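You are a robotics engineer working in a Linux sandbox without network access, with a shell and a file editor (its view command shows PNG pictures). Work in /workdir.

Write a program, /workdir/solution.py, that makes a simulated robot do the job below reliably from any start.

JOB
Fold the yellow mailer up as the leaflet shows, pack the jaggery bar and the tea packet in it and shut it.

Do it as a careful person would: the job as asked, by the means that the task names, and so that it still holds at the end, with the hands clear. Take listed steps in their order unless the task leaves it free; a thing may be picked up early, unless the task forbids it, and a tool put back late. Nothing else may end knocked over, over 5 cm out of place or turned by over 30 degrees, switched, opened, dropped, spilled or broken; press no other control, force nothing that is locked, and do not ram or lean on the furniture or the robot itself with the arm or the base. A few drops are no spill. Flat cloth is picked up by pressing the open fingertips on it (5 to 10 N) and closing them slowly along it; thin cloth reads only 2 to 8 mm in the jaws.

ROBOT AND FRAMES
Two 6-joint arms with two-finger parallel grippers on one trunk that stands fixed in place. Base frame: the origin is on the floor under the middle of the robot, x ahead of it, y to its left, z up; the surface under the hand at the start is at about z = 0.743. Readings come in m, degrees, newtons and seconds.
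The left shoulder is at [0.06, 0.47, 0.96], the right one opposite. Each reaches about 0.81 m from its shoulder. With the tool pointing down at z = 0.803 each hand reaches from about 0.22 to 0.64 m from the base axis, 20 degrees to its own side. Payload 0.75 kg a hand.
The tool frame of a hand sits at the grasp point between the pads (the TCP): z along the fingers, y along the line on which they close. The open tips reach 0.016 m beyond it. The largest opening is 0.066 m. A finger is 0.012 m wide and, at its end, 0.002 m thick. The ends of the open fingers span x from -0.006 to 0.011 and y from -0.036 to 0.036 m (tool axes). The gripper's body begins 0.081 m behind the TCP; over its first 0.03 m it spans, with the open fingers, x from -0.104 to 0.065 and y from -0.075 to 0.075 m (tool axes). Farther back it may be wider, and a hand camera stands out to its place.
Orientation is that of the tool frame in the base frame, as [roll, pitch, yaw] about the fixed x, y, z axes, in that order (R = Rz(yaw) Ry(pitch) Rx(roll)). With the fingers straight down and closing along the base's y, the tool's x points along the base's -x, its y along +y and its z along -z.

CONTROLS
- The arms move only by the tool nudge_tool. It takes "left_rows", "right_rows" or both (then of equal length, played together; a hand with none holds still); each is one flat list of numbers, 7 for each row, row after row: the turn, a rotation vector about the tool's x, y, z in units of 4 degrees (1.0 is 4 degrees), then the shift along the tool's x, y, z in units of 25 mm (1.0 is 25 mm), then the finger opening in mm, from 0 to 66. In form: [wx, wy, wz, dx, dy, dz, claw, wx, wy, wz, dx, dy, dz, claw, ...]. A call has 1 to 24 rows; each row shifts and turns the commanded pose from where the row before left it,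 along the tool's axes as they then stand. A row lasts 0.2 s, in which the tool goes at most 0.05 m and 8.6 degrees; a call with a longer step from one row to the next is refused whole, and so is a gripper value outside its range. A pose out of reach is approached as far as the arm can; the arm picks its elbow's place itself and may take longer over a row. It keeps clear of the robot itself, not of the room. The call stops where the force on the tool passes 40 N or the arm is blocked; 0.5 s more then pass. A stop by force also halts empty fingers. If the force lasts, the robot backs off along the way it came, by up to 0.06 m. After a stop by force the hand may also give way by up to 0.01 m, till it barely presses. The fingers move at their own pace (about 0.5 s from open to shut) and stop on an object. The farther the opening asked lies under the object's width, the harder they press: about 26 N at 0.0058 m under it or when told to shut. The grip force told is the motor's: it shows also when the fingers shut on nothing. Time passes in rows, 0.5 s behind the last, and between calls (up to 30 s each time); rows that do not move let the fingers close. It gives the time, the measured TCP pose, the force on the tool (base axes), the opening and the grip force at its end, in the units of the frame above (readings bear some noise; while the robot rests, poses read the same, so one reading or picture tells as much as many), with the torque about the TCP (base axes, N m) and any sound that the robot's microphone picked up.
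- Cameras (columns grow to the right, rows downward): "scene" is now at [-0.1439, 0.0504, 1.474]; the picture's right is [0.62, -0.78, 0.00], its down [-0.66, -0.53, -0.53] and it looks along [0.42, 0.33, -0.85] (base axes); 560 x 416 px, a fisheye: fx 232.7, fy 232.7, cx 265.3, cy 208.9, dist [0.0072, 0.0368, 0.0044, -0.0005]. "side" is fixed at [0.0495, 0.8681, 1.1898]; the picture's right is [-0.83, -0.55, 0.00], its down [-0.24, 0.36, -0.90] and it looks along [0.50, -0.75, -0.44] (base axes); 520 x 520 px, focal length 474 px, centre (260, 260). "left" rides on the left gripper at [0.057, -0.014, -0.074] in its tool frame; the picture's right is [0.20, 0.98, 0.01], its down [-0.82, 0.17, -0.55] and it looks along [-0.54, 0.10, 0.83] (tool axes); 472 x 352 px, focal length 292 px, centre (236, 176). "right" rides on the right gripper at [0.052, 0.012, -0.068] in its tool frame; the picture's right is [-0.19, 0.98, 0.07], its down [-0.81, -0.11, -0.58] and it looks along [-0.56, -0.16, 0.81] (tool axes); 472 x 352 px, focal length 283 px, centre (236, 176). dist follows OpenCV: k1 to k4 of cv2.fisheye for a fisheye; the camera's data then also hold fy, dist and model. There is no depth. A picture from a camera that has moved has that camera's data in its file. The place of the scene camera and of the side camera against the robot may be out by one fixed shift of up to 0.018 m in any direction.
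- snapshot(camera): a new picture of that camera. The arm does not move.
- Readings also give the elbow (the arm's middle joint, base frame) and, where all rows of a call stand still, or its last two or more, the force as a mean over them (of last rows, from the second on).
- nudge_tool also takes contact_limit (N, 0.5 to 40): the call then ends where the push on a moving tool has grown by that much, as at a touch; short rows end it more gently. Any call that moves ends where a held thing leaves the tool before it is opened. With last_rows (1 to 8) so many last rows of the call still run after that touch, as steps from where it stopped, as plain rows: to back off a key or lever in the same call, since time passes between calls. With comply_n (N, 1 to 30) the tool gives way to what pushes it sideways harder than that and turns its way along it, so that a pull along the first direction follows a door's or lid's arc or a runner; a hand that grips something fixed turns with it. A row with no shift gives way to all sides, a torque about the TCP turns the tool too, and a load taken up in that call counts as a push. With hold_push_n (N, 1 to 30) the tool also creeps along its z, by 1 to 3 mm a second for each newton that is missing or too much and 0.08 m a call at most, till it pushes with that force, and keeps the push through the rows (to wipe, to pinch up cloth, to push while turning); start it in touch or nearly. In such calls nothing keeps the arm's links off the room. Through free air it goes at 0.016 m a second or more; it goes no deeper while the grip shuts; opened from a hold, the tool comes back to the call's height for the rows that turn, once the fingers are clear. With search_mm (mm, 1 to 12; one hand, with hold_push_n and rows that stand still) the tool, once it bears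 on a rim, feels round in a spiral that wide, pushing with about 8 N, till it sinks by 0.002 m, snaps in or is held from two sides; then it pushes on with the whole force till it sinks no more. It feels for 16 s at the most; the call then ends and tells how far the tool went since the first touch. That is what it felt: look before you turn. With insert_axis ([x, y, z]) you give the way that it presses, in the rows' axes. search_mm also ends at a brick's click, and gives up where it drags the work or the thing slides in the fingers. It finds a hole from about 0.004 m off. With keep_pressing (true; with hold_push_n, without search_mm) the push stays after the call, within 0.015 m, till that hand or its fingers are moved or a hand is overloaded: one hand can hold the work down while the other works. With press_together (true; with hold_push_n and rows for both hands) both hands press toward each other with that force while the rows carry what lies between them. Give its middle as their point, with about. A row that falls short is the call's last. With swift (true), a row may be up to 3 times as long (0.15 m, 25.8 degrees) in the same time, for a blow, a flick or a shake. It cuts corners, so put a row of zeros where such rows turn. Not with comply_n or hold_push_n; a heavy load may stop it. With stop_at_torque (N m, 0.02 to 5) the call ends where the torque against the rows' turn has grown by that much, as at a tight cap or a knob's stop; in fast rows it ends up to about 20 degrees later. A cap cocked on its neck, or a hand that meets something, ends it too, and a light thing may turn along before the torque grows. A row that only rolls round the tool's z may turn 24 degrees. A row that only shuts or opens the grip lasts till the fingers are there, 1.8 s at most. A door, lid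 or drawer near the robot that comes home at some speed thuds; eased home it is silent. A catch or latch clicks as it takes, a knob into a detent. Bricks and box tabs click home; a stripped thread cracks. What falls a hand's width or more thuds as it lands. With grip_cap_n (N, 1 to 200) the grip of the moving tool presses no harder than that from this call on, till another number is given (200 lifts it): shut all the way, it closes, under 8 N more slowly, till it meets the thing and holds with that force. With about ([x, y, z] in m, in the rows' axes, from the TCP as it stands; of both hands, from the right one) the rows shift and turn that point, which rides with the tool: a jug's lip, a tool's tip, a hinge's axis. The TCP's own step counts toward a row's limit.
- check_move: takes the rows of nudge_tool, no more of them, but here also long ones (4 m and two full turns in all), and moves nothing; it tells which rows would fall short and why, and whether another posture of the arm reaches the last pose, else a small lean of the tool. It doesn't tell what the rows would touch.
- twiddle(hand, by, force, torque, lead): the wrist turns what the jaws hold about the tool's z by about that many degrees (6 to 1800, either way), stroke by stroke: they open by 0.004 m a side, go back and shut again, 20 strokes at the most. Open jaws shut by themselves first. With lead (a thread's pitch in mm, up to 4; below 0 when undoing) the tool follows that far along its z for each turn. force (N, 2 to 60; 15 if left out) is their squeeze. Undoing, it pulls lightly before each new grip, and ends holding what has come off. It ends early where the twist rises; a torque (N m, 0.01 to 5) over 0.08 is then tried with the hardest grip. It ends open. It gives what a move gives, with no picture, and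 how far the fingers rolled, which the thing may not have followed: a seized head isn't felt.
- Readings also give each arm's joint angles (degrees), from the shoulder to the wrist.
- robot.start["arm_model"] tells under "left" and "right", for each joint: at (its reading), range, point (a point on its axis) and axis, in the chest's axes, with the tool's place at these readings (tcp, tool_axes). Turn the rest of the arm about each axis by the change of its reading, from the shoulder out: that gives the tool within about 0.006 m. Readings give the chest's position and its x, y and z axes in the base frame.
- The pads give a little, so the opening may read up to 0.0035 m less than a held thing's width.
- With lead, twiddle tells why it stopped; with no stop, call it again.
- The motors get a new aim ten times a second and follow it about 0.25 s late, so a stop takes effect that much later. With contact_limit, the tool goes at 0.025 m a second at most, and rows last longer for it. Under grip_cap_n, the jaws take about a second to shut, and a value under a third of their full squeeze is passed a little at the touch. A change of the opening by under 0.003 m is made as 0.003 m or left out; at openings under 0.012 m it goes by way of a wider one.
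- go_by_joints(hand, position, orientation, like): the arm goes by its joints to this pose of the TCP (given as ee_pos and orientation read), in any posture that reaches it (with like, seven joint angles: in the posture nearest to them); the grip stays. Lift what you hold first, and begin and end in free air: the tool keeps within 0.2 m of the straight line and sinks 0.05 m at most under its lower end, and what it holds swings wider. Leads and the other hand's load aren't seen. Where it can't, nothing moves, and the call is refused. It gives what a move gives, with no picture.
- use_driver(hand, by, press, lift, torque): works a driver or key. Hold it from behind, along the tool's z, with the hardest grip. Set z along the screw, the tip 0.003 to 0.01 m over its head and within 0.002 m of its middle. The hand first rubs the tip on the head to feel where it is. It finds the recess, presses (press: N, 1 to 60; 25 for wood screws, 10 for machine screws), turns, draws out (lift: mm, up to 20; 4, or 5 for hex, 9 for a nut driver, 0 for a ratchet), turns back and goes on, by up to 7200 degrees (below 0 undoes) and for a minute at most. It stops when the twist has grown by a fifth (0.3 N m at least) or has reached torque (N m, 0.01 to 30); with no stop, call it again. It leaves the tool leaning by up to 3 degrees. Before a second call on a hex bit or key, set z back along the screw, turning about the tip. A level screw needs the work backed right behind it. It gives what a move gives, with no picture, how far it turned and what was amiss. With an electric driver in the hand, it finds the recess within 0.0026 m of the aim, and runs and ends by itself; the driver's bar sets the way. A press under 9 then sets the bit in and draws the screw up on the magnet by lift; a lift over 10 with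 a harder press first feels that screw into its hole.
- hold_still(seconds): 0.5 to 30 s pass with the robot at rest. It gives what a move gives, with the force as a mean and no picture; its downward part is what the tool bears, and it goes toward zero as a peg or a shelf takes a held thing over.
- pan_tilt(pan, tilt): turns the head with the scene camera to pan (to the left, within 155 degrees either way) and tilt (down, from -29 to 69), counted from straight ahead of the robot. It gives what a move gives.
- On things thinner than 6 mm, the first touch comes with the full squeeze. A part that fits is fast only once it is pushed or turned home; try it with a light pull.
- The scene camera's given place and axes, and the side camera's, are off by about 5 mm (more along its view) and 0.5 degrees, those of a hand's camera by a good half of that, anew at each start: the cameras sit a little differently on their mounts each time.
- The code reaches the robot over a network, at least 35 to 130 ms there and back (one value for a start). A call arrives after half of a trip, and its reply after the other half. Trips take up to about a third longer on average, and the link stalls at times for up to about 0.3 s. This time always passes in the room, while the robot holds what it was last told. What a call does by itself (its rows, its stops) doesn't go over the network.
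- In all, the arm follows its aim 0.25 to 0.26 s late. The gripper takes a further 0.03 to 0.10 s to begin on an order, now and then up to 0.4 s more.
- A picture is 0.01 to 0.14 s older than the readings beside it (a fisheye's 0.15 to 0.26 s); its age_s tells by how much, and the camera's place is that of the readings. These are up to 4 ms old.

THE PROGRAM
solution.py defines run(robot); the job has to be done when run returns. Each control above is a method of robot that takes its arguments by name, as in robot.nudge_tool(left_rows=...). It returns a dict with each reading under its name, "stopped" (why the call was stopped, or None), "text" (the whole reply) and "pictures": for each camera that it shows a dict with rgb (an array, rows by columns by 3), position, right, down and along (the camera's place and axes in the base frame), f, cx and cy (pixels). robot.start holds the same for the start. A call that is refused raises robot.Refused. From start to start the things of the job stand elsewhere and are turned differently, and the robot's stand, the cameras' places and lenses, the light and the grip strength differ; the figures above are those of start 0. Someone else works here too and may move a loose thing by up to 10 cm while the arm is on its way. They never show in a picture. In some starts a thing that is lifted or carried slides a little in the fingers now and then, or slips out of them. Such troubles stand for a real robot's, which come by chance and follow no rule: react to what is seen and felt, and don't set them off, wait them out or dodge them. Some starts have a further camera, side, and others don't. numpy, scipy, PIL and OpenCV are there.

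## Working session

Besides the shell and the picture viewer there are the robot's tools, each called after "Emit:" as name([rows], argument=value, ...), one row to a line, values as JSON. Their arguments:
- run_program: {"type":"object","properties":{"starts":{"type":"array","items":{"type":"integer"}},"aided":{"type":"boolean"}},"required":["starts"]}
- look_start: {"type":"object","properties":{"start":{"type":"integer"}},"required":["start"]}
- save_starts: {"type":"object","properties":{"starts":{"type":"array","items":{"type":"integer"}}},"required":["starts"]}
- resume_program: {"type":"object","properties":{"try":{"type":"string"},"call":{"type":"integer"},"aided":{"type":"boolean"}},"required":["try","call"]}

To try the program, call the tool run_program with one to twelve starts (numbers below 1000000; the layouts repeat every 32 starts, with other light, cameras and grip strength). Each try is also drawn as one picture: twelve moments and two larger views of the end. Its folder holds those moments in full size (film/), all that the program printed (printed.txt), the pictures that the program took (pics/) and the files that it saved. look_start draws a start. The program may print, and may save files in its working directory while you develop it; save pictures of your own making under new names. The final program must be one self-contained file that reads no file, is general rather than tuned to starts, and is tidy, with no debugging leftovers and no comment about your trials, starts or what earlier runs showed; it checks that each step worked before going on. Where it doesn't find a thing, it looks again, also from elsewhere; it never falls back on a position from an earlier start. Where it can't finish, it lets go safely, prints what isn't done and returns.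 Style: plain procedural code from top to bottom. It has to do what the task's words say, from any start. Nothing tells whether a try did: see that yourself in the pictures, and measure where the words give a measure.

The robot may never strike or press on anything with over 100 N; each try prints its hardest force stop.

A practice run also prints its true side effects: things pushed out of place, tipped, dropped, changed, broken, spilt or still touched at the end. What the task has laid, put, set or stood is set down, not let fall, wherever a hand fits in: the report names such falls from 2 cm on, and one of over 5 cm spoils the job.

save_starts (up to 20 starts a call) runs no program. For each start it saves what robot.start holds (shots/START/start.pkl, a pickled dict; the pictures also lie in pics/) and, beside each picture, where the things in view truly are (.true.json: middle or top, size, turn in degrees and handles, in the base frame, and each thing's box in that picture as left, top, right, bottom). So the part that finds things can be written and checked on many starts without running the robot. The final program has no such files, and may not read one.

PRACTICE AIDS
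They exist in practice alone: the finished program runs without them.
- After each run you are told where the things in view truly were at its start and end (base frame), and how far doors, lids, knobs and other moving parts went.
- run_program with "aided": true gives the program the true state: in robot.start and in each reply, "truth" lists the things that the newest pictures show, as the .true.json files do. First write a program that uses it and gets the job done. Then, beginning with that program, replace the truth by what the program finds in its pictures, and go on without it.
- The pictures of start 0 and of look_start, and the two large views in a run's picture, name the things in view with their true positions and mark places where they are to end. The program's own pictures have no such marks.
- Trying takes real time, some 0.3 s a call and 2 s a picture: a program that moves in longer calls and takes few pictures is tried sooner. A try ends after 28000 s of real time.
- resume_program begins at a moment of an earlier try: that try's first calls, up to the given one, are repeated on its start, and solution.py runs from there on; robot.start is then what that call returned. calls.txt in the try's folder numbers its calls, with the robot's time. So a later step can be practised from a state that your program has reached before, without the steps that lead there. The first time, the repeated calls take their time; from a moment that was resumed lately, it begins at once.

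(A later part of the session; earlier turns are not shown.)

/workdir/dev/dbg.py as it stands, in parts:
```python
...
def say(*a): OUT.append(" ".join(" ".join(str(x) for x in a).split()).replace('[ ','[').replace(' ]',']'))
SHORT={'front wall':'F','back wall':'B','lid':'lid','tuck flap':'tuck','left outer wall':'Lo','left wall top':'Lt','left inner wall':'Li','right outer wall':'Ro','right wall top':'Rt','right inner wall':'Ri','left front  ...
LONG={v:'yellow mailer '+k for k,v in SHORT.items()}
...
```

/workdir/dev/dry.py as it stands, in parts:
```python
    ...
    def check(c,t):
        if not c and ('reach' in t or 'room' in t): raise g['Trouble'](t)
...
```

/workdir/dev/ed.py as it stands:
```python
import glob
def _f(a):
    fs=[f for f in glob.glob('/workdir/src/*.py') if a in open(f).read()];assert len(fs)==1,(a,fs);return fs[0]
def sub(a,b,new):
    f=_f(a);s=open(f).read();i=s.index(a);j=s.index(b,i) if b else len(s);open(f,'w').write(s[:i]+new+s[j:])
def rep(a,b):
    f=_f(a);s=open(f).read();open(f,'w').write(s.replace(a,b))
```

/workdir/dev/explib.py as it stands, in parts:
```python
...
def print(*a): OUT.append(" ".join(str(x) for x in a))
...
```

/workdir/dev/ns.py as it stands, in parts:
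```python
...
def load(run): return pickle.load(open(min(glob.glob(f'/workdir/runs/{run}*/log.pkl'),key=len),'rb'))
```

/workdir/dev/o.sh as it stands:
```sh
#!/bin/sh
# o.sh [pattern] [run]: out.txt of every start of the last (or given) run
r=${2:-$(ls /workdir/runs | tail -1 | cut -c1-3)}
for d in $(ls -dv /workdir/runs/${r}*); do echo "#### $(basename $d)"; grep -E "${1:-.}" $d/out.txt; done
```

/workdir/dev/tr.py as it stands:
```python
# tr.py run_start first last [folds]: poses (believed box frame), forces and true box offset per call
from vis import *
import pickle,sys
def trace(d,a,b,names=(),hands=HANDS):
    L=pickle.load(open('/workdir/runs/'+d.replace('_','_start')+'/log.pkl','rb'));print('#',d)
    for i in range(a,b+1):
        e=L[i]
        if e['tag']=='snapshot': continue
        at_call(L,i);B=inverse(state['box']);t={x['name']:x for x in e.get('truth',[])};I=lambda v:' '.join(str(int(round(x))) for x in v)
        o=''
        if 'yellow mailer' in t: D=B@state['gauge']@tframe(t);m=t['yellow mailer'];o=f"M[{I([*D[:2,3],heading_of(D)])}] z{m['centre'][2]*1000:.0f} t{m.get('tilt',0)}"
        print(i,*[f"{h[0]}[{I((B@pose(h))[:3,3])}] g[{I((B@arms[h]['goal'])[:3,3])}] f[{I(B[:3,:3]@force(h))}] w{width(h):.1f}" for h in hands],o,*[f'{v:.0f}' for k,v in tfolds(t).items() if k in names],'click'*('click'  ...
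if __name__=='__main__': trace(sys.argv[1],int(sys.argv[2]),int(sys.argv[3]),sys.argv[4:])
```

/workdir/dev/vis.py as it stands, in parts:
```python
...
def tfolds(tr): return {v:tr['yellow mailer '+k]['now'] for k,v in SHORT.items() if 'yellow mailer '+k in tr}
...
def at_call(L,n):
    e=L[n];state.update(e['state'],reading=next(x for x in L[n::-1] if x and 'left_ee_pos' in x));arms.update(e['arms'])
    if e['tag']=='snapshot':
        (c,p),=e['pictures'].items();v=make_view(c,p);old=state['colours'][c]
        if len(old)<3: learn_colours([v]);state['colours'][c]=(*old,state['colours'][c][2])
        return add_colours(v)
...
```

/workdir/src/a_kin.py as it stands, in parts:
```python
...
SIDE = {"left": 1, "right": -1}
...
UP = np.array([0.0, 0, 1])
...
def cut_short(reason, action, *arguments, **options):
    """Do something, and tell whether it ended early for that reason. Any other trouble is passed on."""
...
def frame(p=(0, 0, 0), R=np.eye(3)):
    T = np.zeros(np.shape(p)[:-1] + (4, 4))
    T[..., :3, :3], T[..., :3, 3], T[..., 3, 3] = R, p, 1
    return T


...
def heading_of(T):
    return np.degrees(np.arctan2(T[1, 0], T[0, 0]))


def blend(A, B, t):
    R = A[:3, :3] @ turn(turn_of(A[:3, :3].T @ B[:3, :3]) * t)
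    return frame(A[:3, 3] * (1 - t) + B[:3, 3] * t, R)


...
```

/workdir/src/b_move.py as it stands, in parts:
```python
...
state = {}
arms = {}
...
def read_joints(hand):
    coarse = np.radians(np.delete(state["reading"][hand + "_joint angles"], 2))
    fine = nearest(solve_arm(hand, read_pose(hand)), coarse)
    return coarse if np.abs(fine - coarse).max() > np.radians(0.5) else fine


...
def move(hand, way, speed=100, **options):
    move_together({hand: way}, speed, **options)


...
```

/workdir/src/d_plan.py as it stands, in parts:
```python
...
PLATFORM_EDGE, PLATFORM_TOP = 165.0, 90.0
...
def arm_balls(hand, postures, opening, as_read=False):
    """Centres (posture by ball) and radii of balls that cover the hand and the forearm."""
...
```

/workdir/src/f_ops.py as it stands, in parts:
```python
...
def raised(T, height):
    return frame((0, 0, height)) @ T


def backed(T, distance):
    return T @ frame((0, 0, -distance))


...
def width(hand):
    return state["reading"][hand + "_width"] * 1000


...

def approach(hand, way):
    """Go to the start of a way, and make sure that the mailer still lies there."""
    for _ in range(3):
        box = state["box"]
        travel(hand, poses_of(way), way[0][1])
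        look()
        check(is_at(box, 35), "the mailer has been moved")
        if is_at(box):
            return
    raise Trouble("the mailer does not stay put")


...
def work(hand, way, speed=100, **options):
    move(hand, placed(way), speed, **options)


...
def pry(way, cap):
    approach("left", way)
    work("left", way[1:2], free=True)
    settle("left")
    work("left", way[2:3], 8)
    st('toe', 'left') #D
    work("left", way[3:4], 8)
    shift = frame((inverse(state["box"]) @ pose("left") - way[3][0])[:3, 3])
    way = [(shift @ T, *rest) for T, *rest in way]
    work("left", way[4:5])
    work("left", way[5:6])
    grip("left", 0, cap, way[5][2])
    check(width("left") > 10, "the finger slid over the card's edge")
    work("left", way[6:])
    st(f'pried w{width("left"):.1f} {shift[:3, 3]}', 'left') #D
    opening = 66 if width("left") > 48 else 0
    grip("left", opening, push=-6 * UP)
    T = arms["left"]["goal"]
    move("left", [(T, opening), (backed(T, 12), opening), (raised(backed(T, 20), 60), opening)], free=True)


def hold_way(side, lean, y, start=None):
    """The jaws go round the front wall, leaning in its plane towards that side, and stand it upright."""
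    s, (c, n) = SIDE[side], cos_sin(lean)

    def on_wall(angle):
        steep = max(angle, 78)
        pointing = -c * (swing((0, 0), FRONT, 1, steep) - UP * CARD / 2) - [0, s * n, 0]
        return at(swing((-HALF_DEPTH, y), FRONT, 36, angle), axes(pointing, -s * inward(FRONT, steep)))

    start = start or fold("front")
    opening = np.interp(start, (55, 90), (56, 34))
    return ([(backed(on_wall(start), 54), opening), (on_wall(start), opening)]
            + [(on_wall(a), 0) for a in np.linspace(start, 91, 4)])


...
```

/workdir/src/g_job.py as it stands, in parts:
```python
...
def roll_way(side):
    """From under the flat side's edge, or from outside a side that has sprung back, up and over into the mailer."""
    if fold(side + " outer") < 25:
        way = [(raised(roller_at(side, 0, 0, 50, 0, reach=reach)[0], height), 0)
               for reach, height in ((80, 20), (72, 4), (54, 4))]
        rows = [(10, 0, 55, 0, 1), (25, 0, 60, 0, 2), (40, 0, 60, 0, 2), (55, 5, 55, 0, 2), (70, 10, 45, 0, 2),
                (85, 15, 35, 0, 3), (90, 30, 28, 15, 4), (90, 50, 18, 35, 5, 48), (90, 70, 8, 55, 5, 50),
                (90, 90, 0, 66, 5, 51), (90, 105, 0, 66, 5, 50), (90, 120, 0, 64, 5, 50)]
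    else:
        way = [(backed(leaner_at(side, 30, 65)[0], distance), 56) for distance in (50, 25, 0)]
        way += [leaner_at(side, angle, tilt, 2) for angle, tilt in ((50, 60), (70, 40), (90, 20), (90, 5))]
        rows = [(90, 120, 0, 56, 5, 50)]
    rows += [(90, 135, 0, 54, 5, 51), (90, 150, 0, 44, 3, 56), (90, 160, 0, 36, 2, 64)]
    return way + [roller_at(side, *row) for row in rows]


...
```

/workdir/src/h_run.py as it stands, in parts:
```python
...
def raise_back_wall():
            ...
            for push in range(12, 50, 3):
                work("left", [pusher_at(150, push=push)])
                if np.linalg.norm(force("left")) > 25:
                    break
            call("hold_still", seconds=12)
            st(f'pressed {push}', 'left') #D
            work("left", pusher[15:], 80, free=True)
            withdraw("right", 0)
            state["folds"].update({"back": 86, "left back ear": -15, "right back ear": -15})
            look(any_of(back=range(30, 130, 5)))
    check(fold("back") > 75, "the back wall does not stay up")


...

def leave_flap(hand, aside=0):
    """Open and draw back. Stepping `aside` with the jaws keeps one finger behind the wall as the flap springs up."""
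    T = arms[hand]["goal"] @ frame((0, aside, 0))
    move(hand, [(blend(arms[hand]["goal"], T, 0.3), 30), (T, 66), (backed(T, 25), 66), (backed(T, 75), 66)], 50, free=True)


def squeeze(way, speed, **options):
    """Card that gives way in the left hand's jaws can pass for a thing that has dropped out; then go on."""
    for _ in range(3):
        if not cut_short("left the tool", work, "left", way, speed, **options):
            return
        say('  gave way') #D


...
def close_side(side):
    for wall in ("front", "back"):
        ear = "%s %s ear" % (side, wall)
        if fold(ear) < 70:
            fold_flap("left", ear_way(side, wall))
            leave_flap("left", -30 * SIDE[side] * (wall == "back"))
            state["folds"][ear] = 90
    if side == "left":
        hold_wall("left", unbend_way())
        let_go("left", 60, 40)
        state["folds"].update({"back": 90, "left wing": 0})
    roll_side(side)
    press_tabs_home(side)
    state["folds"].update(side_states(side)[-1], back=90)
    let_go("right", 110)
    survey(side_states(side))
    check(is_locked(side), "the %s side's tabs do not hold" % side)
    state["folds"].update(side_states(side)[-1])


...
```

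```bash
cd /workdir && dev/o.sh '####|!!|EXC|^end|tight|no clear|wrong branch|heard|down w' | cut -c1-210
```

```text
#### 068_start178
!! 196 the front wall did not come up raise_front_wall:1620
295 heard: click, click
296 down w8.7 g14 l[-2 91 7]f[0 1 21] M[4 -2 0] Lt=81 Li=100
353 heard: click, click
354 down w8.7 g17 l[3 -91 6]f[8 -7 27] M[-3 2 0] Rt=80 Ri=100
end 8 t 985
#### 068_start180
246 heard: click, click
247 down w9.2 g14 l[1 90 12]f[2 0 19] M[2 -1 0] Lt=81 Li=99
305 heard: click, click
306 down w8.7 g13 l[-2 -90 6]f[5 -5 26] Rt=82 Ri=99
end 8 t 862
#### 068_start186
231 heard: click, click
232 down w9.4 g11 l[2 90 8]f[2 -2 18] Lt=80 Li=100
288 heard: click, click
289 down w8.7 g11 l[2 -90 6]f[11 -7 24] M[-2 2 0] Rt=82 Ri=99
end 8 t 852
#### 068_start189
!! 193 stopped in row 1 (left hand): the force on the tool passed its limit at 44 N (the readings are from after the raise_front_wall:1608 pry:1231 grip:1113 move_together:324 F=8
!! 211 stopped in row 16 (left hand): the force on the tool passed its limit at 40 N (the readings are from after the raise_front_wall:1608 pry:1228 work:1108 move_together:324
306 heard: click, click
307 down w8.9 g22 l[0 89 14]f[-4 6 28] M[5 0 0] Lt=80 Li=100
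365 heard: click, click
366 down w8.6 g14 l[0 -89 7]f[7 -9 23] Rt=80 Ri=100
end 8 t 1024
#### 068_start190
tight 5
274 heard: click, click
275 down w8.6 g11 l[-2 91 8]f[-5 2 28] M[2 -1 0] B=88 Lt=81 Li=100
!! 328 the side did not come up close_right_side:1749 close_side:1709 press_tabs_home:1671
370 heard: click, click
371 down w8.8 g12 l[8 -91 8]f[5 -8 34] M[-4 0 -1] Rt=80 Ri=100
end 8 t 1027
#### 068_start192
255 heard: click, click
256 down w9.2 g14 l[-1 90 10]f[1 2 21] M[3 -2 0] Lt=80 Li=100
316 heard: click, click
317 down w8.9 g13 l[-3 -90 7]f[2 -2 23] M[2 1 0] Rt=81 Ri=99
end 8 t 1010
#### 068_start197
250 heard: click, click
251 down w8.7 g13 l[-1 90 8]f[0 1 23] M[3 0 0] Lt=80 Li=100
309 heard: click, click
310 down w8.7 g13 l[1 -89 7]f[7 -6 24] M[-2 1 0] Rt=81 Ri=99
end 8 t 900
#### 068_start200
tight 7
!! 221 a pose was out of reach close_left_side:1736 close_side:1701 fold_flap:1631 work:1108 move_together:324
281 heard: click, click
282 down w9.2 g14 l[1 90 8]f[0 4 20] B=88 Lt=81 Li=99
341 heard: click, click
342 down w8.7 g13 l[0 -90 7]f[6 -7 28] Rt=81 Ri=100
end 8 t 1030
#### 068_start201
tight 3
no clear path left [0, 2, 0]
254 heard: click, click
255 down w8.9 g12 l[0 90 8]f[-9 8 28] M[3 0 1] Lt=80 Li=100
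311 heard: click, click
312 down w8.6 g12 l[-1 -89 8]f[7 -3 25] Rt=81 Ri=99
end 8 t 997
#### 068_start202
tight -3
tight 7
270 heard: click, click
271 down w8.7 g12 l[-4 90 7]f[-10 7 28] M[5 -1 0] Lt=81 Li=100
328 heard: click, click
329 down w8.7 g13 l[1 -90 8]f[7 -10 26] M[-2 1 1] Rt=80 Ri=100
tight 3
end 8 t 975
#### 068_start216
tight 2
254 heard: click, click
255 down w9.1 g13 l[-1 91 11]f[-1 1 22] M[4 -2 0] Lt=80 Li=100
311 heard: click, click
312 down w8.6 g12 l[3 -90 6]f[14 -9 29] M[-2 2 0] Rt=81 Ri=99
end 8 t 880
#### 068_start220
tight 6
!! 186 stopped in row 1 (left hand): the force on the tool passed its limit at 46 N (the readings are from after the raise_front_wall:1608 pry:1231 grip:1113 move_together:324 F=8 B=89
!! 200 stopped in row 20 (left hand): the force on the tool passed its limit at 40 N (the readings are from after the raise_front_wall:1608 pry:1228 work:1108 move_together:324 F=10 B=88
tight -1
296 heard: click, click
297 down w8.8 g12 l[1 91 7]f[-5 2 25] Lt=80 Li=101
355 heard: click, click
356 down w8.8 g13 l[3 -91 6]f[5 -4 26] M[-2 3 0] Rt=81 Ri=99
end 8 t 984
```

```bash
cd /workdir; for s in 178 189 220 180 197 186 192 200 201 202 216 190; do echo "# $s"; sed -n '/step 2/,/step 3/p' runs/068_start$s/out.txt | grep -E 'toe|pried|under|pinched|!!' | cut -c1-90; done; cd dev; python3 - <<'EOF'
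from tr import *
trace('068_189',184,193,('front',),('left',))
trace('068_189',203,212,('front',),('left',))
trace('068_178',180,197,('front',),('left',))
EOF
```

```text
# 178
171 toe l[-85 2 4]f[0 0 2]
176 pried w36.9 [2.4 0.4 1.6] l[-73 5 10]f[-1 2 13] M[5 -2 -1] F=4
193 under l[-111 -73 12]f[-12 6 3] r[-4 -109 10]f[2 1 21] F=1
196 pinched w0.0 l[-87 -71 29]f[0 -1 2] M[7 -2 -1] F=6 B=89
!! 196 the front wall did not come up raise_front_wall:1620
209 toe l[-87 5 4]f[0 2 10]
214 pried w60.4 [3.9 -0.2 0.2] l[-79 4 15]f[-11 7 25] M[9 -2 0] F=33
231 under l[-102 -72 15]f[-4 3 2] r[-3 -108 10]f[1 1 18] M[-2 -1 0]
234 pinched w1.9 l[-82 -73 29]f[-3 1 3] F=48
# 189
187 toe l[-87 4 4]f[-6 4 9]
192 pried w58.3 [-2.5 0.1 0.1] l[-80 3 15]f[-13 8 25] M[2 0 0] F=28
!! 193 stopped in row 1 (left hand): the force on the tool passed its limit at 44 N (the r
206 toe l[-84 1 5]f[-1 1 3]
!! 211 stopped in row 16 (left hand): the force on the tool passed its limit at 40 N (the 
223 toe l[-83 2 5]f[-2 3 4]
228 pried w60.0 [2. 0.5 1.] l[-79 2 16]f[-12 8 25] M[5 1 0] F=36 B=87
243 under l[-105 -73 15]f[-2 4 2] r[-4 -105 10]f[3 3 16]
246 pinched w1.9 l[-83 -72 29]f[-3 2 2] F=47
# 220
180 toe l[-87 6 5]f[-1 1 15] M[0 -2 -1]
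185 pried w56.0 [-2.7 0.3 0.7] l[-83 5 15]f[-14 6 25] M[4 -2 -1] F=27
!! 186 stopped in row 1 (left hand): the force on the tool passed its limit at 46 N (the r
195 toe l[-88 5 5]f[-1 2 10] M[0 -2 -1]
!! 200 stopped in row 20 (left hand): the force on the tool passed its limit at 40 N (the 
212 toe l[-87 5 5]f[-6 3 10] M[1 -2 0]
217 pried w53.0 [0.9 -0.6 0.8] l[-86 4 14]f[-13 5 24] M[10 -2 0] F=30
231 under l[-103 -72 14]f[-4 3 1] r[-7 -125 10]f[4 3 15] M[-1 -2 0] B=77
234 pinched w2.0 l[-83 -75 27]f[1 -2 0] M[3 -1 -2] F=48 B=80
# 180
166 toe l[-86 3 4]f[1 2 10]
171 pried w60.9 [1.2 -2.2 0.] l[-80 3 15]f[-12 8 25] M[7 -2 1] F=29
183 under l[-105 -73 13]f[-3 3 1] r[-4 -107 10]f[2 2 16]
186 pinched w1.9 l[-84 -74 28]f[2 0 2] F=47
# 197
164 toe l[-86 3 5]f[-5 4 8]
169 pried w60.0 [-3.2 -1.3 0.8] l[-80 3 16]f[-12 9 26] M[2 -1 0] F=28
184 under l[-107 -71 13]f[-4 3 2] r[-3 -108 10]f[3 3 19]
187 pinched w2.0 l[-83 -71 26]f[-4 3 6] F=46
# 186
148 toe l[-87 4 3]f[0 3 13]
153 pried w61.0 [2. -0.7 -0.4] l[-79 3 15]f[-11 7 25] M[5 -1 0] F=29
168 under l[-105 -72 14]f[-4 3 2] r[-3 -107 9]f[3 3 17]
171 pinched w2.1 l[-84 -73 29]f[-3 0 2] F=48
# 192
169 toe l[-88 5 4]f[-1 0 13]
174 pried w61.0 [-4.4 0.3 -0.2] l[-79 3 15]f[-13 5 26] F=29
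187 under l[-105 -73 13]f[-4 2 2] r[-8 -124 9]f[3 3 16]
190 pinched w1.9 l[-84 -73 27]f[-2 0 2] M[4 -1 -1] F=47 B=89
# 200
171 toe l[-89 4 4]f[-1 2 12]
176 pried w55.9 [-8.4 0.2 -0.1] l[-82 3 15]f[-14 5 27] M[-2 0 0] F=27
191 under l[-107 -72 13]f[-3 2 2] r[-8 -126 10]f[2 3 16]
194 pinched w2.1 l[-83 -73 27]f[1 -2 -1] F=47
# 201
168 toe l[-86 3 5]f[-7 0 11]
173 pried w60.4 [-1.4 -0.5 1.] l[-80 4 16]f[-15 3 26] M[3 0 0] F=29 B=90
189 under l[-105 -72 13]f[-3 2 2] r[-9 -127 10]f[1 2 16]
192 pinched w1.7 l[-83 -73 28]f[1 0 2] M[2 1 0] F=47
# 202
179 toe l[-88 4 5]f[-1 1 11]
184 pried w60.3 [0.6 -2. 0.8] l[-80 2 16]f[-13 9 26] M[6 -2 1] F=28
203 under l[-106 -72 13]f[-3 4 2] r[-6 -110 11]f[-2 -1 20]
206 pinched w2.1 l[-84 -72 28]f[0 -1 1] F=47
# 216
167 toe l[-87 5 5]f[1 0 9]
172 pried w61.0 [-4. -0.6 0.1] l[-79 3 16]f[-12 8 24] F=29
190 under l[-106 -71 14]f[-3 5 2] r[-6 -109 9]f[4 2 16]
193 pinched w1.9 l[-83 -72 28]f[-1 -1 1] F=47
# 190
189 toe l[-88 3 6]f[-1 3 18]
194 pried w59.8 [0.2 -2.3 1.6] l[-81 3 17]f[-11 10 26] M[7 -3 1] F=27 B=89
209 under l[-105 -70 13]f[-2 3 2] r[-4 -108 9]f[2 1 20]
212 pinched w1.8 l[-84 -72 29]f[-1 -2 2] F=47
# 068_189
184 l[-84 4 41] g[-86 3 39] f[-2 3 1] w66.0 M[-2 0 0] z733 t0 0 
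186 l[-86 3 9] g[-86 3 9] f[0 -1 2] w66.0 M[-1 1 0] z733 t0 0 
187 l[-88 4 4] g[-86 3 4] f[-6 4 9] w66.0 M[-1 1 0] z733 t0 0 
188 l[-83 3 4] g[-80 3 4] f[-9 4 9] w66.0 M[-1 1 0] z733 t0 0 
189 l[-80 4 2] g[-82 3 2] f[1 2 7] w65.5 M[1 1 0] z733 t0 -0 
190 l[-80 4 2] g[-82 3 2] f[7 -4 15] w65.0 M[1 1 0] z733 t0 -0 
191 l[-81 4 2] g[-82 3 2] f[2 -2 21] w62.9 M[1 1 0] z733 t0 0 
192 l[-77 3 15] g[-80 3 17] f[-13 8 25] w58.3 M[2 0 0] z733 t0 28 
193 l[-79 3 17] g[-80 3 17] f[2 -1 -1] w62.2 M[3 0 0] z733 t0 8 
# 068_189
203 l[-88 4 9] g[-86 3 9] f[0 0 -2] w65.8 M[-1 1 0] z733 t0 8 
204 l[-85 4 10] g[-86 3 9] f[0 1 -2] w65.8 M[-1 1 0] z733 t0 8 
205 l[-86 2 10] g[-86 3 9] f[-2 2 1] w65.8 M[-1 1 0] z733 t0 8 
206 l[-86 2 5] g[-86 3 4] f[-1 1 3] w65.8 M[-1 1 0] z733 t0 8 
207 l[-77 2 6] g[-80 3 4] f[-4 3 1] w65.8 M[4 1 0] z733 t0 8 
208 l[-79 3 2] g[-77 2 4] f[-4 3 4] w65.5 M[4 1 0] z733 t0 7 
209 l[-79 4 2] g[-77 2 4] f[-1 1 18] w65.8 M[4 1 0] z733 t0 7 
210 l[-79 3 3] g[-77 2 4] f[-4 2 22] w60.7 M[3 1 0] z733 t0 8 
211 l[-78 2 12] g[-74 2 19] f[0 -1 9] w65.3 M[9 0 0] z733 t0 9 
212 l[-77 1 12] g[-78 2 12] f[1 -2 5] w65.0 M[10 0 0] z733 t0 9 
# 068_178
180 l[-121 -72 46] g[-122 -73 46] f[2 -4 -4] w30.0 M[2 -2 -1] z732 t0 4 
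182 l[-124 -73 45] g[-124 -74 46] f[2 -4 -4] w30.0 M[-2 -1 0] z732 t0 4 
184 l[-123 -73 45] g[-124 -74 46] f[1 -4 -3] w30.0 M[-1 -1 0] z732 t0 4 
185 l[-123 -73 45] g[-124 -74 46] f[1 -4 -4] w30.0 M[-1 -1 0] z732 t0 4 
186 l[-123 -73 45] g[-124 -74 46] f[1 -4 -3] w30.0 M[-1 -1 0] z732 t0 4 
187 l[-123 -73 45] g[-124 -74 46] f[2 -2 -3] w30.0 M[-1 -1 0] z732 t0 4 
188 l[-120 -75 16] g[-122 -73 14] f[-2 3 2] w30.0 M[-1 -1 0] z732 t0 4 
189 l[-122 -75 15] g[-122 -73 14] f[1 -1 1] w30.0 M[-1 -1 0] z732 t0 4 
190 l[-123 -72 13] g[-122 -73 14] f[1 -1 2] w30.0 M[-1 -1 0] z732 t0 4 
191 l[-123 -73 14] g[-122 -73 14] f[-1 3 2] w30.0 M[-1 -1 0] z732 t0 4 
192 l[-122 -74 14] g[-122 -73 14] f[-2 3 2] w30.0 M[-1 -1 0] z732 t0 4 
193 l[-111 -74 12] g[-104 -73 15] f[-12 6 3] w30.8 M[0 -1 0] z732 t0 1 
194 l[-80 -71 53] g[-84 -73 49] f[-1 0 -3] w25.1 M[7 -2 -1] z732 t0 6 
195 l[-79 -73 32] g[-81 -73 29] f[1 -1 1] w8.0 M[7 -2 -1] z732 t0 6 
196 l[-81 -71 29] g[-81 -73 29] f[0 -1 2] w0.0 M[7 -2 -1] z732 t0 6 
197 l[-81 -72 29] g[-81 -73 29] f[-3 4 2] w22.0 M[7 -2 -1] z732 t0 6 
```

```bash
cd /workdir && for s in 178 189 220 180 197 186 192 200 201 202 216 190; do echo "$s $(sed -n '/step 1/,/step 2/p' runs/068_start$s/out.txt | grep -E 'pried' | cut -c1-90)"; sed -n '/step 3/,/step 5/p' runs/068_start$s/out.txt | grep -E 'under' | cut -c1-90; done; cd dev; python3 - <<'EOF'
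from tr import *
trace('068_190',320,328,('front','right outer','right top','right inner'))
trace('064_148',361,369,('front','right outer','right top','right inner'))
trace('068_180',294,301,('front','right outer','right top','right inner'))
trace('068_200',217,222,('left front ear','left back ear'),('left',))
L=pickle.load(open('/workdir/runs/068_start200/log.pkl','rb'));print(L[221]['text'][-300:],L[221]['left_joint angles'],L[220]['left_joint angles'])
EOF
```

```text
178 110 pried w61.6 [0.5 1.6 0.8] l[180 103 17]f[-13 6 22] Lw=32
285 under l[6 226 6]f[3 2 -3] M[-2 -4 -1] t13 F=77 B=88
344 under l[-5 -224 8]f[-3 0 -2] M[2 5 1] t2
189 130 pried w54.0 [-1.2 -4.2 1.6] l[180 106 16]f[0 4 13] M[-1 -3 -1] Lw=28
297 under l[7 223 7]f[4 3 -2] t15 F=75 B=88
356 under l[0 -222 4]f[3 -2 3] t2
220 119 pried w58.0 [0.3 1.5 1.2] l[179 105 16]f[-10 6 18] M[-1 -2 0] Lw=30
287 under l[-1 225 4]f[4 2 -3] M[0 -4 -1] t13 F=77 B=88
346 under l[0 -224 8]f[-1 -1 -2] M[1 4 1] t2
180 105 pried w61.2 [1.4 -2.8 0.9] l[181 101 17]f[-9 6 19] M[-1 -2 0] Lw=31
237 under l[4 224 5]f[4 3 -4] M[0 -3 0] t14 F=76 B=88
296 under l[-1 -222 4]f[-3 -1 -3] M[3 3 1] t2
197 105 pried w61.8 [-1.1 -3.7 1.8] l[178 101 17]f[-12 8 20] M[-1 -3 -1] Lw=31
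240 under l[3 224 5]f[4 2 -3] M[1 -3 0] t14 F=76 B=89
300 under l[0 -223 4]f[-1 0 1] M[1 3 1] t2
186 92 pried w63.1 [-0.4 -1.6 0.] l[179 101 16]f[-11 8 21] Lw=32
222 under l[2 224 6]f[5 3 -3] M[1 -3 0] t13 F=76 B=89
279 under l[-4 -224 7]f[-3 -1 -2] M[0 4 1] t2
192 108 pried w58.9 [-0.3 5. 0.8] l[177 104 16]f[-6 2 21] Lw=30
246 under l[4 224 4]f[4 5 -3] M[-1 -2 0] t13 F=78 B=87
307 under l[-5 -227 5]f[-4 -2 -3] M[4 7 1] t2
200 103 pried w60.0 [0.4 4.2 0.9] l[179 103 16]f[-9 5 21] Lw=30
272 under l[2 224 4]f[4 3 -3] M[1 -3 0] t13 F=77 B=86
332 under l[-1 -223 6]f[-4 -2 -3] M[-1 4 1] t2
201 107 pried w58.7 [0.1 3.8 1.4] l[178 104 17]f[-4 4 20] Lw=30
244 under l[3 225 4]f[3 5 -3] M[1 -2 0] t12 F=79 B=86
302 under l[1 -224 4]f[-4 -2 -4] M[0 4 1] t2
202 120 pried w62.1 [0.8 -1.9 1.9] l[179 101 18]f[-11 9 21] M[0 -2 -1] Lw=31
261 under l[2 224 5]f[4 4 -3] M[1 -3 0] t13 F=77 B=89
319 under l[-2 -224 1]f[3 -2 4] M[1 4 1]
216 105 pried w60.2 [-0.3 3.9 0.8] l[178 104 16]f[-10 7 21] Lw=30
245 under l[4 224 5]f[4 2 -4] M[0 -3 0] t12 F=78 B=88
302 under l[-3 -224 7]f[-3 0 -2] M[0 5 1] t2
190 123 pried w60.2 [0.8 2.7 2.3] l[179 103 18]f[-10 7 21] Lw=30
264 under l[2 225 4]f[4 4 -3] M[1 -3 0] t13 F=78 B=88
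323 under l[0 -228 2]f[7 -12 14]
360 under l[4 -224 2]f[-1 -1 2]
# 068_190
320 l[5 -247 19] g[3 -245 20] f[3 0 3] w0.0 r[-60 10 34] g[-60 11 35] f[-6 -5 -3] w1.8 M[-2 -3 0] z744 t0 89 0 0 0 
322 l[7 -245 19] g[5 -243 20] f[3 -1 2] w0.0 r[-58 13 62] g[-59 13 67] f[-5 -6 -4] w1.8 M[0 1 0] z770 t1 89 0 0 0 
323 l[0 -226 2] g[3 -219 4] f[7 -12 14] w0.0 r[-58 14 62] g[-59 13 67] f[-6 -5 -4] w1.8 M[0 1 0] z770 t1 89 0 0 0 
324 l[0 -223 2] g[3 -219 4] f[3 -5 5] w0.0 r[-60 13 35] g[-59 13 35] f[6 6 3] w1.8 M[-1 2 1] z744 t1 89 3 1 1 
325 l[7 -69 112] g[3 -78 111] f[5 -3 0] w15.2 r[-63 15 35] g[-59 13 35] f[4 6 3] w1.8 M[-4 3 1] z744 t1 89 5 
326 l[4 -83 12] g[3 -83 12] f[0 1 1] w35.8 r[-63 15 35] g[-59 13 35] f[5 5 2] w1.8 M[-4 3 1] z744 t1 89 5 19 -1 
327 l[3 -85 10] g[3 -89 10] f[-6 5 -3] w13.8 r[-63 15 35] g[-59 13 35] f[4 5 2] w1.8 M[-4 3 1] z744 t1 89 5 19 -1 
328 l[6 -88 12] g[3 -89 17] f[-5 4 -7] w2.2 r[-60 12 36] g[-59 13 35] f[5 4 4] w1.8 M[-1 1 1] z745 t0 89 5 19 -1 
# 064_148
361 l[32 -134 70] g[30 -138 72] f[-3 2 -4] w66.1 r[-59 11 38] g[-58 13 35] f[-4 -5 -2] w1.9 M[0 0 0] z748 t1 90 0 0 0 
362 l[1 -246 19] g[3 -245 20] f[2 0 2] w0.0 r[-59 11 38] g[-58 13 35] f[-4 -5 -1] w1.9 M[0 0 0] z748 t1 90 0 0 0 
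364 l[1 -245 20] g[4 -244 20] f[4 1 2] w0.0 r[-57 14 59] g[-58 14 63] f[-4 -4 -4] w1.9 M[1 3 1] z767 t2 90 0 0 0 
365 l[3 -218 4] g[3 -219 4] f[-3 -1 -4] w0.0 r[-56 14 58] g[-58 14 63] f[-3 -3 -3] w1.9 M[2 5 1] z766 t2 89 0 0 0 
366 l[3 -218 4] g[3 -219 4] f[-3 -2 -4] w0.0 r[-60 15 39] g[-58 14 35] f[3 6 4] w1.9 M[0 4 1] z748 t1 90 4 2 2 
367 l[4 -72 110] g[3 -78 111] f[5 -3 0] w15.6 r[-61 15 38] g[-58 14 35] f[3 5 3] w1.9 M[-2 4 1] z748 t1 89 4 
368 l[4 -87 12] g[3 -83 12] f[-1 2 2] w35.7 r[-61 15 38] g[-58 14 35] f[3 4 2] w1.9 M[-2 4 1] z748 t1 89 4 21 -1 
369 l[4 -89 8] g[3 -88 10] f[-4 3 -2] w13.7 r[-61 14 38] g[-58 14 35] f[4 5 3] w1.9 M[-2 4 1] z747 t1 90 4 21 -1 
# 068_180
295 l[4 -245 20] g[3 -245 20] f[2 0 2] w0.0 r[-57 15 62] g[-58 13 67] f[2 1 -4] w1.9 M[3 3 1] z772 t2 89 0 -0 0 
296 l[4 -219 4] g[3 -219 4] f[-3 -1 -3] w0.0 r[-56 15 62] g[-58 13 67] f[1 0 -3] w1.9 M[3 3 1] z772 t2 89 0 -0 0 
297 l[4 -218 5] g[3 -219 4] f[-3 -2 -4] w0.0 r[-59 13 36] g[-58 13 35] f[4 8 6] w1.9 M[1 1 1] z747 t0 90 6 3 3 
298 l[3 -75 110] g[3 -78 111] f[4 -4 3] w15.0 r[-59 12 36] g[-58 13 35] f[3 5 4] w1.9 M[1 0 1] z747 t0 90 90 20 14 
299 l[2 -85 13] g[3 -83 12] f[1 1 3] w36.4 r[-57 11 36] g[-58 13 35] f[2 3 3] w1.9 M[2 -2 0] z747 t0 90 89 98 64 
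300 l[4 -86 13] g[3 -88 10] f[-3 3 0] w23.0 r[-55 9 36] g[-58 13 35] f[3 1 2] w1.9 M[4 -4 0] z747 t0 90 89 84 82 
301 l[2 -92 14] g[3 -88 17] f[3 -3 -6] w8.2 r[-57 10 36] g[-58 13 35] f[2 5 6] w1.9 M[2 -2 0] z748 t0 90 90 71 110 
# 068_200
217 l[-58 38 37] g[-57 38 37] f[-2 3 2] w23.9 M[1 0 0] z749 t0 0 -15 
218 l[-56 38 129] g[-56 38 127] f[0 -1 -3] w23.9 M[1 0 0] z749 t0 0 
219 l[-109 159 69] g[-108 161 70] f[2 1 3] w65.5 M[1 0 0] z748 t0 0 
221 l[-110 131 46] g[-108 126 41] f[1 1 2] w65.5 M[1 -1 1] z748 t0 0 
222 l[-110 131 46] g[-110 131 46] f[1 1 2] w65.5 M[1 -1 1] z748 t0 0 Traceback (most recent call last):
  File "<stdin>", line 6, in <module>
KeyError: 'left_joint angles'
```

```bash
cd /workdir/dev; python3 - <<'EOF'
from tr import *
import glob
for f in sorted(glob.glob('/workdir/runs/06[348]_start*/out.txt')):
    L=pickle.load(open(f.replace('out.txt','log.pkl'),'rb'));o=[]
    for l in open(f):
        if ' under l' in l and ' r[' not in l:
            n=int(l.split()[0]);side='left' if L[n]['state']['step']==3 else 'right';T={}
            for e in L[:n-1]: T.update({x['name']:x for x in e.get('truth',[])})
            a=tfolds(T)
            for e in L[n-1:n+2]: T.update({x['name']:x for x in e.get('truth',[])})
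            b=tfolds(T)
            for e in L[n+2:n+4]: T.update({x['name']:x for x in e.get('truth',[])})
            o.append(f"{side[0]} fe{a[side+' front ear']:.0f} be{a[side+' back ear']:.0f} B{a['back']:.0f} o{b[side+' outer']:.0f} t{b[side+' top']:.0f}"+' FAIL'*(tfolds(T)[side+' outer']<60))
    print(f.split('/')[3][9:],' | '.join(o))
trace('068_190',308,320,('right front ear','right back ear'),('left',))
L=pickle.load(open('/workdir/runs/068_start200/log.pkl','rb'));print(L[221]['text'][:200],L[221]['left_joint angles'],L[219]['left_joint angles'])
EOF
```

```text
128 l fe82 be90 B91 o4 t2 | r fe81 be88 B89 o4 t3
136 l fe84 be90 B91 o3 t2 | r fe77 be88 B89 o4 t2
138 l fe84 be90 B91 o4 t2 | r fe78 be91 B88 o5 t2
139 l fe85 be91 B92 o3 t1 | r fe79 be91 B88 o5 t2
140 l fe82 be89 B91 o3 t2 | r fe82 be90 B89 o4 t2
141 l fe82 be89 B92 o3 t2 | r fe1 be90 B89 o5 t2
142 l fe82 be88 B91 o3 t1 | r fe77 be90 B89 o5 t2
143 l fe84 be88 B91 o3 t2 | r fe78 be88 B87 o3 t1
144 l fe83 be90 B91 o3 t2 | r fe84 be92 B89 o3 t2
145 l fe83 be89 B91 o3 t2 | r fe80 be88 B88 o3 t1
146 l fe89 be88 B92 o3 t1 | r fe79 be89 B87 o3 t1
147 l fe86 be90 B91 o4 t2 | r fe78 be90 B89 o6 t3
148 l fe83 be88 B92 o3 t2 | r fe75 be92 B89 o4 t2 FAIL | r fe89 be89 B90 o4 t21
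149 l fe82 be90 B91 o3 t2 | r fe82 be88 B84 o3 t2
150 l fe82 be91 B91 o3 t2 | r fe79 be91 B89 o4 t3
151 l fe84 be88 B91 o4 t2 | r fe77 be89 B89 o4 t2
153 l fe84 be90 B91 o3 t1 | r fe78 be88 B89 o5 t2
154 l fe86 be88 B92 o3 t2 | l fe87 be88 B90 o51 t45 | r fe79 be90 B87 o3 t2
155 l fe85 be88 B91 o3 t2 | r fe82 be90 B88 o3 t2
157 l fe88 be90 B92 o3 t1 | r fe78 be89 B87 o4 t2
158 l fe84 be88 B91 o3 t2 | r fe80 be89 B89 o4 t2
160 l fe85 be88 B91 o3 t1 | r fe76 be88 B89 o4 t2
178 l fe84 be90 B92 o3 t2 | r fe79 be89 B89 o5 t3
180 l fe89 be90 B91 o3 t2 | r fe80 be90 B90 o6 t3
186 l fe85 be89 B92 o4 t2 | r fe82 be91 B89 o4 t2
189 l fe86 be88 B91 o4 t2 | r fe77 be88 B89 o4 t2
190 l fe84 be90 B91 o3 t2 | r fe74 be91 B88 o3 t1 FAIL | r fe89 be91 B88 o6 t19
192 l fe81 be91 B91 o4 t2 | r fe81 be90 B89 o4 t2
197 l fe81 be88 B92 o4 t2 | r fe76 be91 B88 o4 t2
200 l fe88 be91 B91 o4 t2 | r fe82 be90 B89 o4 t3
201 l fe85 be90 B91 o3 t2 | r fe80 be92 B89 o4 t2
202 l fe82 be92 B92 o4 t3 | r fe78 be91 B88 o4 t2
216 l fe84 be92 B92 o4 t2 | r fe77 be92 B88 o5 t3
220 l fe78 be90 B91 o4 t2 | r fe78 be91 B88 o5 t2
# 068_190
308 l[-56 -60 40] g[-59 -62 41] f[5 -2 2] w13.6 M[0 -2 0] z743 t0 167 -21 
309 l[-56 -60 40] g[-59 -62 41] f[1 0 -5] w6.8 M[0 -2 0] z743 t0 172 -21 
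310 l[-58 -117 91] g[-59 -120 89] f[-5 2 -2] w66.0 M[0 -2 0] z743 t0 89 
311 l[-74 -319 27] g[-73 -317 28] f[-2 0 2] w66.0 M[0 -2 0] z743 t0 89 
312 l[119 -160 43] g[121 -159 44] f[-1 0 1] w66.0 M[0 -2 0] z743 t0 89 -21 
314 l[121 -124 18] g[121 -123 18] f[4 -8 5] w65.6 M[-6 4 2] z743 t0 89 -16 
315 l[70 -119 45] g[68 -118 46] f[1 -1 2] w66.0 M[-3 0 1] z743 t0 89 47 
316 l[54 -67 47] g[55 -67 46] f[-2 -1 -4] w27.2 M[-2 0 1] z743 t0 89 143 
317 l[58 -67 48] g[60 -67 46] f[-4 0 -4] w12.8 M[0 -1 2] z743 t0 89 160 
318 l[60 -66 49] g[60 -67 46] f[0 0 7] w5.6 M[-1 -1 1] z743 t0 89 172 
319 l[31 -135 75] g[30 -138 72] f[-3 2 -4] w66.0 M[-2 -3 -1] z744 t0 74 91 
320 l[5 -247 19] g[3 -245 20] f[3 0 3] w0.0 M[-2 -3 0] z744 t0 74 
time: 441.2
left_ee_pos: [0.247, 0.3804, 0.8012]
left_orientation: [179.4, -49.0, -92.9]
left_ft_force: [0.7, 1.2, 1.8]
left_torque: [-0.1, 0.05, -0.04]
left_width: 0.0655
left_finger_force: 0.1
left_ [-17.2, 18.1, 0.0, 151.1, 61.2, 53.7, 13.1] [-24.3, 12.6, 0.0, 149.8, 52.2, 58.8, 18.9]
```

```bash
cd /workdir/dev; python3 - <<'EOF'
from tr import *
L=pickle.load(open('/workdir/runs/068_start200/log.pkl','rb'));print(L[221]['text'][-420:])
at_call(L,221);q=read_joints('left');print(np.degrees(q));print(state['box'][:2,3],heading_of(state['box']),state['errors']['left'].round(1))
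for r in (False,True):
    c,rad=arm_balls('left',q,66,r);c=c[0]
    platform = np.linalg.norm(np.maximum(c[..., [0, 2]] - [PLATFORM_EDGE, PLATFORM_TOP], 0), axis=-1)-rad
    column = np.linalg.norm(np.maximum(np.abs(c) - [60, 470, 220], [-np.inf, -np.inf, 0]), axis=-1) - 60-rad
    print(platform.min(),platform.argmin(),c[platform.argmin()],column.min(),column.argmin(),c[column.argmin()])
EOF
sed -n '/step 3/,/step 4/p' ../runs/068_start200/out.txt | cut -c1-150 | head -20
```

```text
5.0, -47.1, 96.0]
right_ft_force: [-2.1, -2.9, 2.3]
right_torque: [-0.1, -0.15, -0.01]
right_width: 0.0021
right_finger_force: 22.9
right_joint angles: [65.9, 59.3, 0.0, 57.8, 44.4, 24.5, 117.4]
right_elbow: [0.1778, -0.207, 1.0618]
left joints allow a turn about the tool's z of: [0.0, -30.0]
chest position: [-0.0, -0.0, 0.96]
chest axes: [[1.0, 0.0, 0.0], [0.0, 1.0, 0.0], [0.0, 0.0, 1.0]]
head pan, tilt: [5.0, 54.9]
[-17.2  18.  151.2  61.2  53.6  13.1]
[354.9 232. ] -2.362656687507454 [ 1.6 -1.6  7.   0.4 -0.4 -0.2 -0.2  0.4 -0.   0.7  0.6  0.   1.1  0.4 -6.  -0.1 -0.5  0. ]
12.981500360445295 14 [198.1 458.7 108.7] 53.5397978955765 14 [198.1 458.7 108.7]
13.758552370535412 14 [195.9 459.5 113.4] 51.30745160242762 14 [195.9 459.5 113.4]
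== 200 step 3 t 390 F=50 B=86
203 look 0.8 back:84
place [360. 230.] -5 room 6
205 look 0.7 M[6 2 -1]
209 held w2.1 l[-60 39 39]f[-1 2 8] M[-98 -45 6] F=90
216 held w2.1 r[-60 -39 38]f[-4 -10 5]
!! 221 a pose was out of reach close_left_side:1736 close_side:1701 fold_flap:1631 work:1108 move_together:324
== 226 step 3 t 447 F=50
229 look 0.9 left outer:1 left top:-0 left inner:-1
place [355. 215.] -7 room 6
235 held w2.1 l[-59 39 37]f[-2 0 10] M[-20 -15 -8] F=90 B=84
242 held w2.1 r[-60 -38 36]f[-2 -1 2] M[1 -2 0]
248 ploughed l[-55 68 42]f[4 2 -3] M[5 -2 0] Lfe=144
250 flap shut w6.2 l[-58 65 42]f[4 1 -1] M[3 -1 1] Lfe=172
254 look 0.9 Lfe=91
257 ploughed l[51 71 45]f[-3 2 3] M[2 -2 -1] Lbe=130
259 flap shut w4.8 l[58 69 46]f[-1 1 -5] M[2 -2 -1] B=89 Lbe=172
262 look 1.0 B=87 Lfe=88 Lbe=91
266 held w2.1 l[56 103 125]f[5 1 -2] M[2 -1 -1] B=92 Lw=-3
272 under l[2 224 4]f[4 3 -3] M[1 -3 0] t13 F=77 B=86
```

```bash
cd /workdir/dev; python3 - <<'EOF'
from ed import *
sub('    opening = 66 if width("left") > 48 else 0','def hold_way(','''    T, opening = arms["left"]["goal"], 66 if width("left") > 48 else 0
    move("left", [(T, 0, -12 * UP), (T, opening, -6 * UP)])
    move("left", [(T, opening), (backed(T, 12), opening), (raised(backed(T, 20), 60), opening)], free=True)
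    check(opening, "the finger slid off the card's edge")


''')
sub('def leave_flap(','def squeeze(','''def leave_flap(hand, shift=(0, 0, 0)):
    """Open and draw back. A shift of the jaws gives the flap room to spring up between them."""
    start = arms[hand]["goal"]
    T = frame(state["box"][:3, :3] @ shift) @ start
    move(hand, [(blend(start, T, 0.3), 30), (T, 66), (backed(T, 25), 66), (backed(T, 75), 66)], 50, free=True)


''')
rep('''leave_flap("left", -30 * SIDE[side] * (wall == "back"))''','''leave_flap("left", (-21, 0, 11) if wall == "back" else (0, 0, 0))''')
rep('''    approach(hand, way)
    work(hand, way[1:2], free=True)
    work(hand, way[2:-1], 50)''','''    approach(hand, way)
    cut_short("out of reach", work, hand, way[1:2], free=True)
    work(hand, way[2:-1], 50)''')
rep('''for reach, height in ((80, 20), (72, 4), (54, 4))]''','''for reach, height in ((80, 20), (72, 6), (54, 5))]''')
EOF
cd ..; cat runs/068_start190/out.txt | cut -c1-130 | sed -n '/step 5/,$p'
```

```text
== 381 step 5 t 707
382 look 0.8 lid:-1
place [380 150] -5 room 8
390 held w1.8 l[-59 25 45]f[-4 7 20] M[2 -98 -179] F=91
403 held w1.8 r[-59 -8 37]f[-4 -8 3]
407 tuck l[24 59 160]f[-6 0 8] M[2 -1 0] lid=2 tuck=124 Lw=-10
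411 look 0.8 lid:-0 Lw=-6
416 ploughed l[48 59 119]f[-6 2 1] M[1 -4 -2] lid=-2 tuck=62 Lw=130
418 flap shut w8.0 l[54 42 119]f[1 2 -5] M[1 -4 -2] lid=-0 Lw=172
427 look 0.8 lid=-23
429 ploughed r[72 -52 118]f[-5 -7 2] M[0 -3 2] Rw=142
431 flap shut w6.8 r[80 -50 116]f[-5 -8 2] M[-1 -5 2] Rw=172
== 434 step 6 t 819 lid=-22 Lw=103 Rw=99
place [360 50] 90 room 8
445 held w1.8 l[-59 -27 38]f[3 2 2] M[-25 -110 96]
found 0.59 [-1.7 1.1 -1.3 -3.2]
grasp 0 7
465 look 0.8 M[-2 -2 -2]
467 in 50.8 50.8 r[18 5 18]f[-10 6 2] M[-1 -2 -1]
found 0.4 [-1.3 1. -0.7 -3.]
grasp 0 7
486 in 49.6 48.0 r[16 6 36]f[-10 6 2] M[-1 -2 -1]
== 489 step 7 t 918
492 look 0.9 lid:-21
place [330 50] 83 room 8
495 look 0.9 M[0 -3 -1]
500 held w1.8 l[-58 30 38]f[1 -1 5] M[-6 29 -8]
503 look 0.7 M[-1 -1 -1]
516 half l[-4 0 137]f[5 4 2] r[-48 0 72]f[-4 6 23] lid=42
521 look 0.7 lid:42 B=91 lid=39
523 steered l[-3 1 136]f[3 3 2] r[-37 0 112]f[-7 2 3] M[-2 -1 -1] lid=42 tuck=115
524 tucked l[-24 2 109]f[5 4 2] r[-50 1 79]f[-2 0 2] lid=65 tuck=112
527 pressed l[-32 1 71]f[5 1 17] F=89 lid=91 tuck=88
531 look 0.8 lid:90
lid 92 91.1
end 8 t 1027
```

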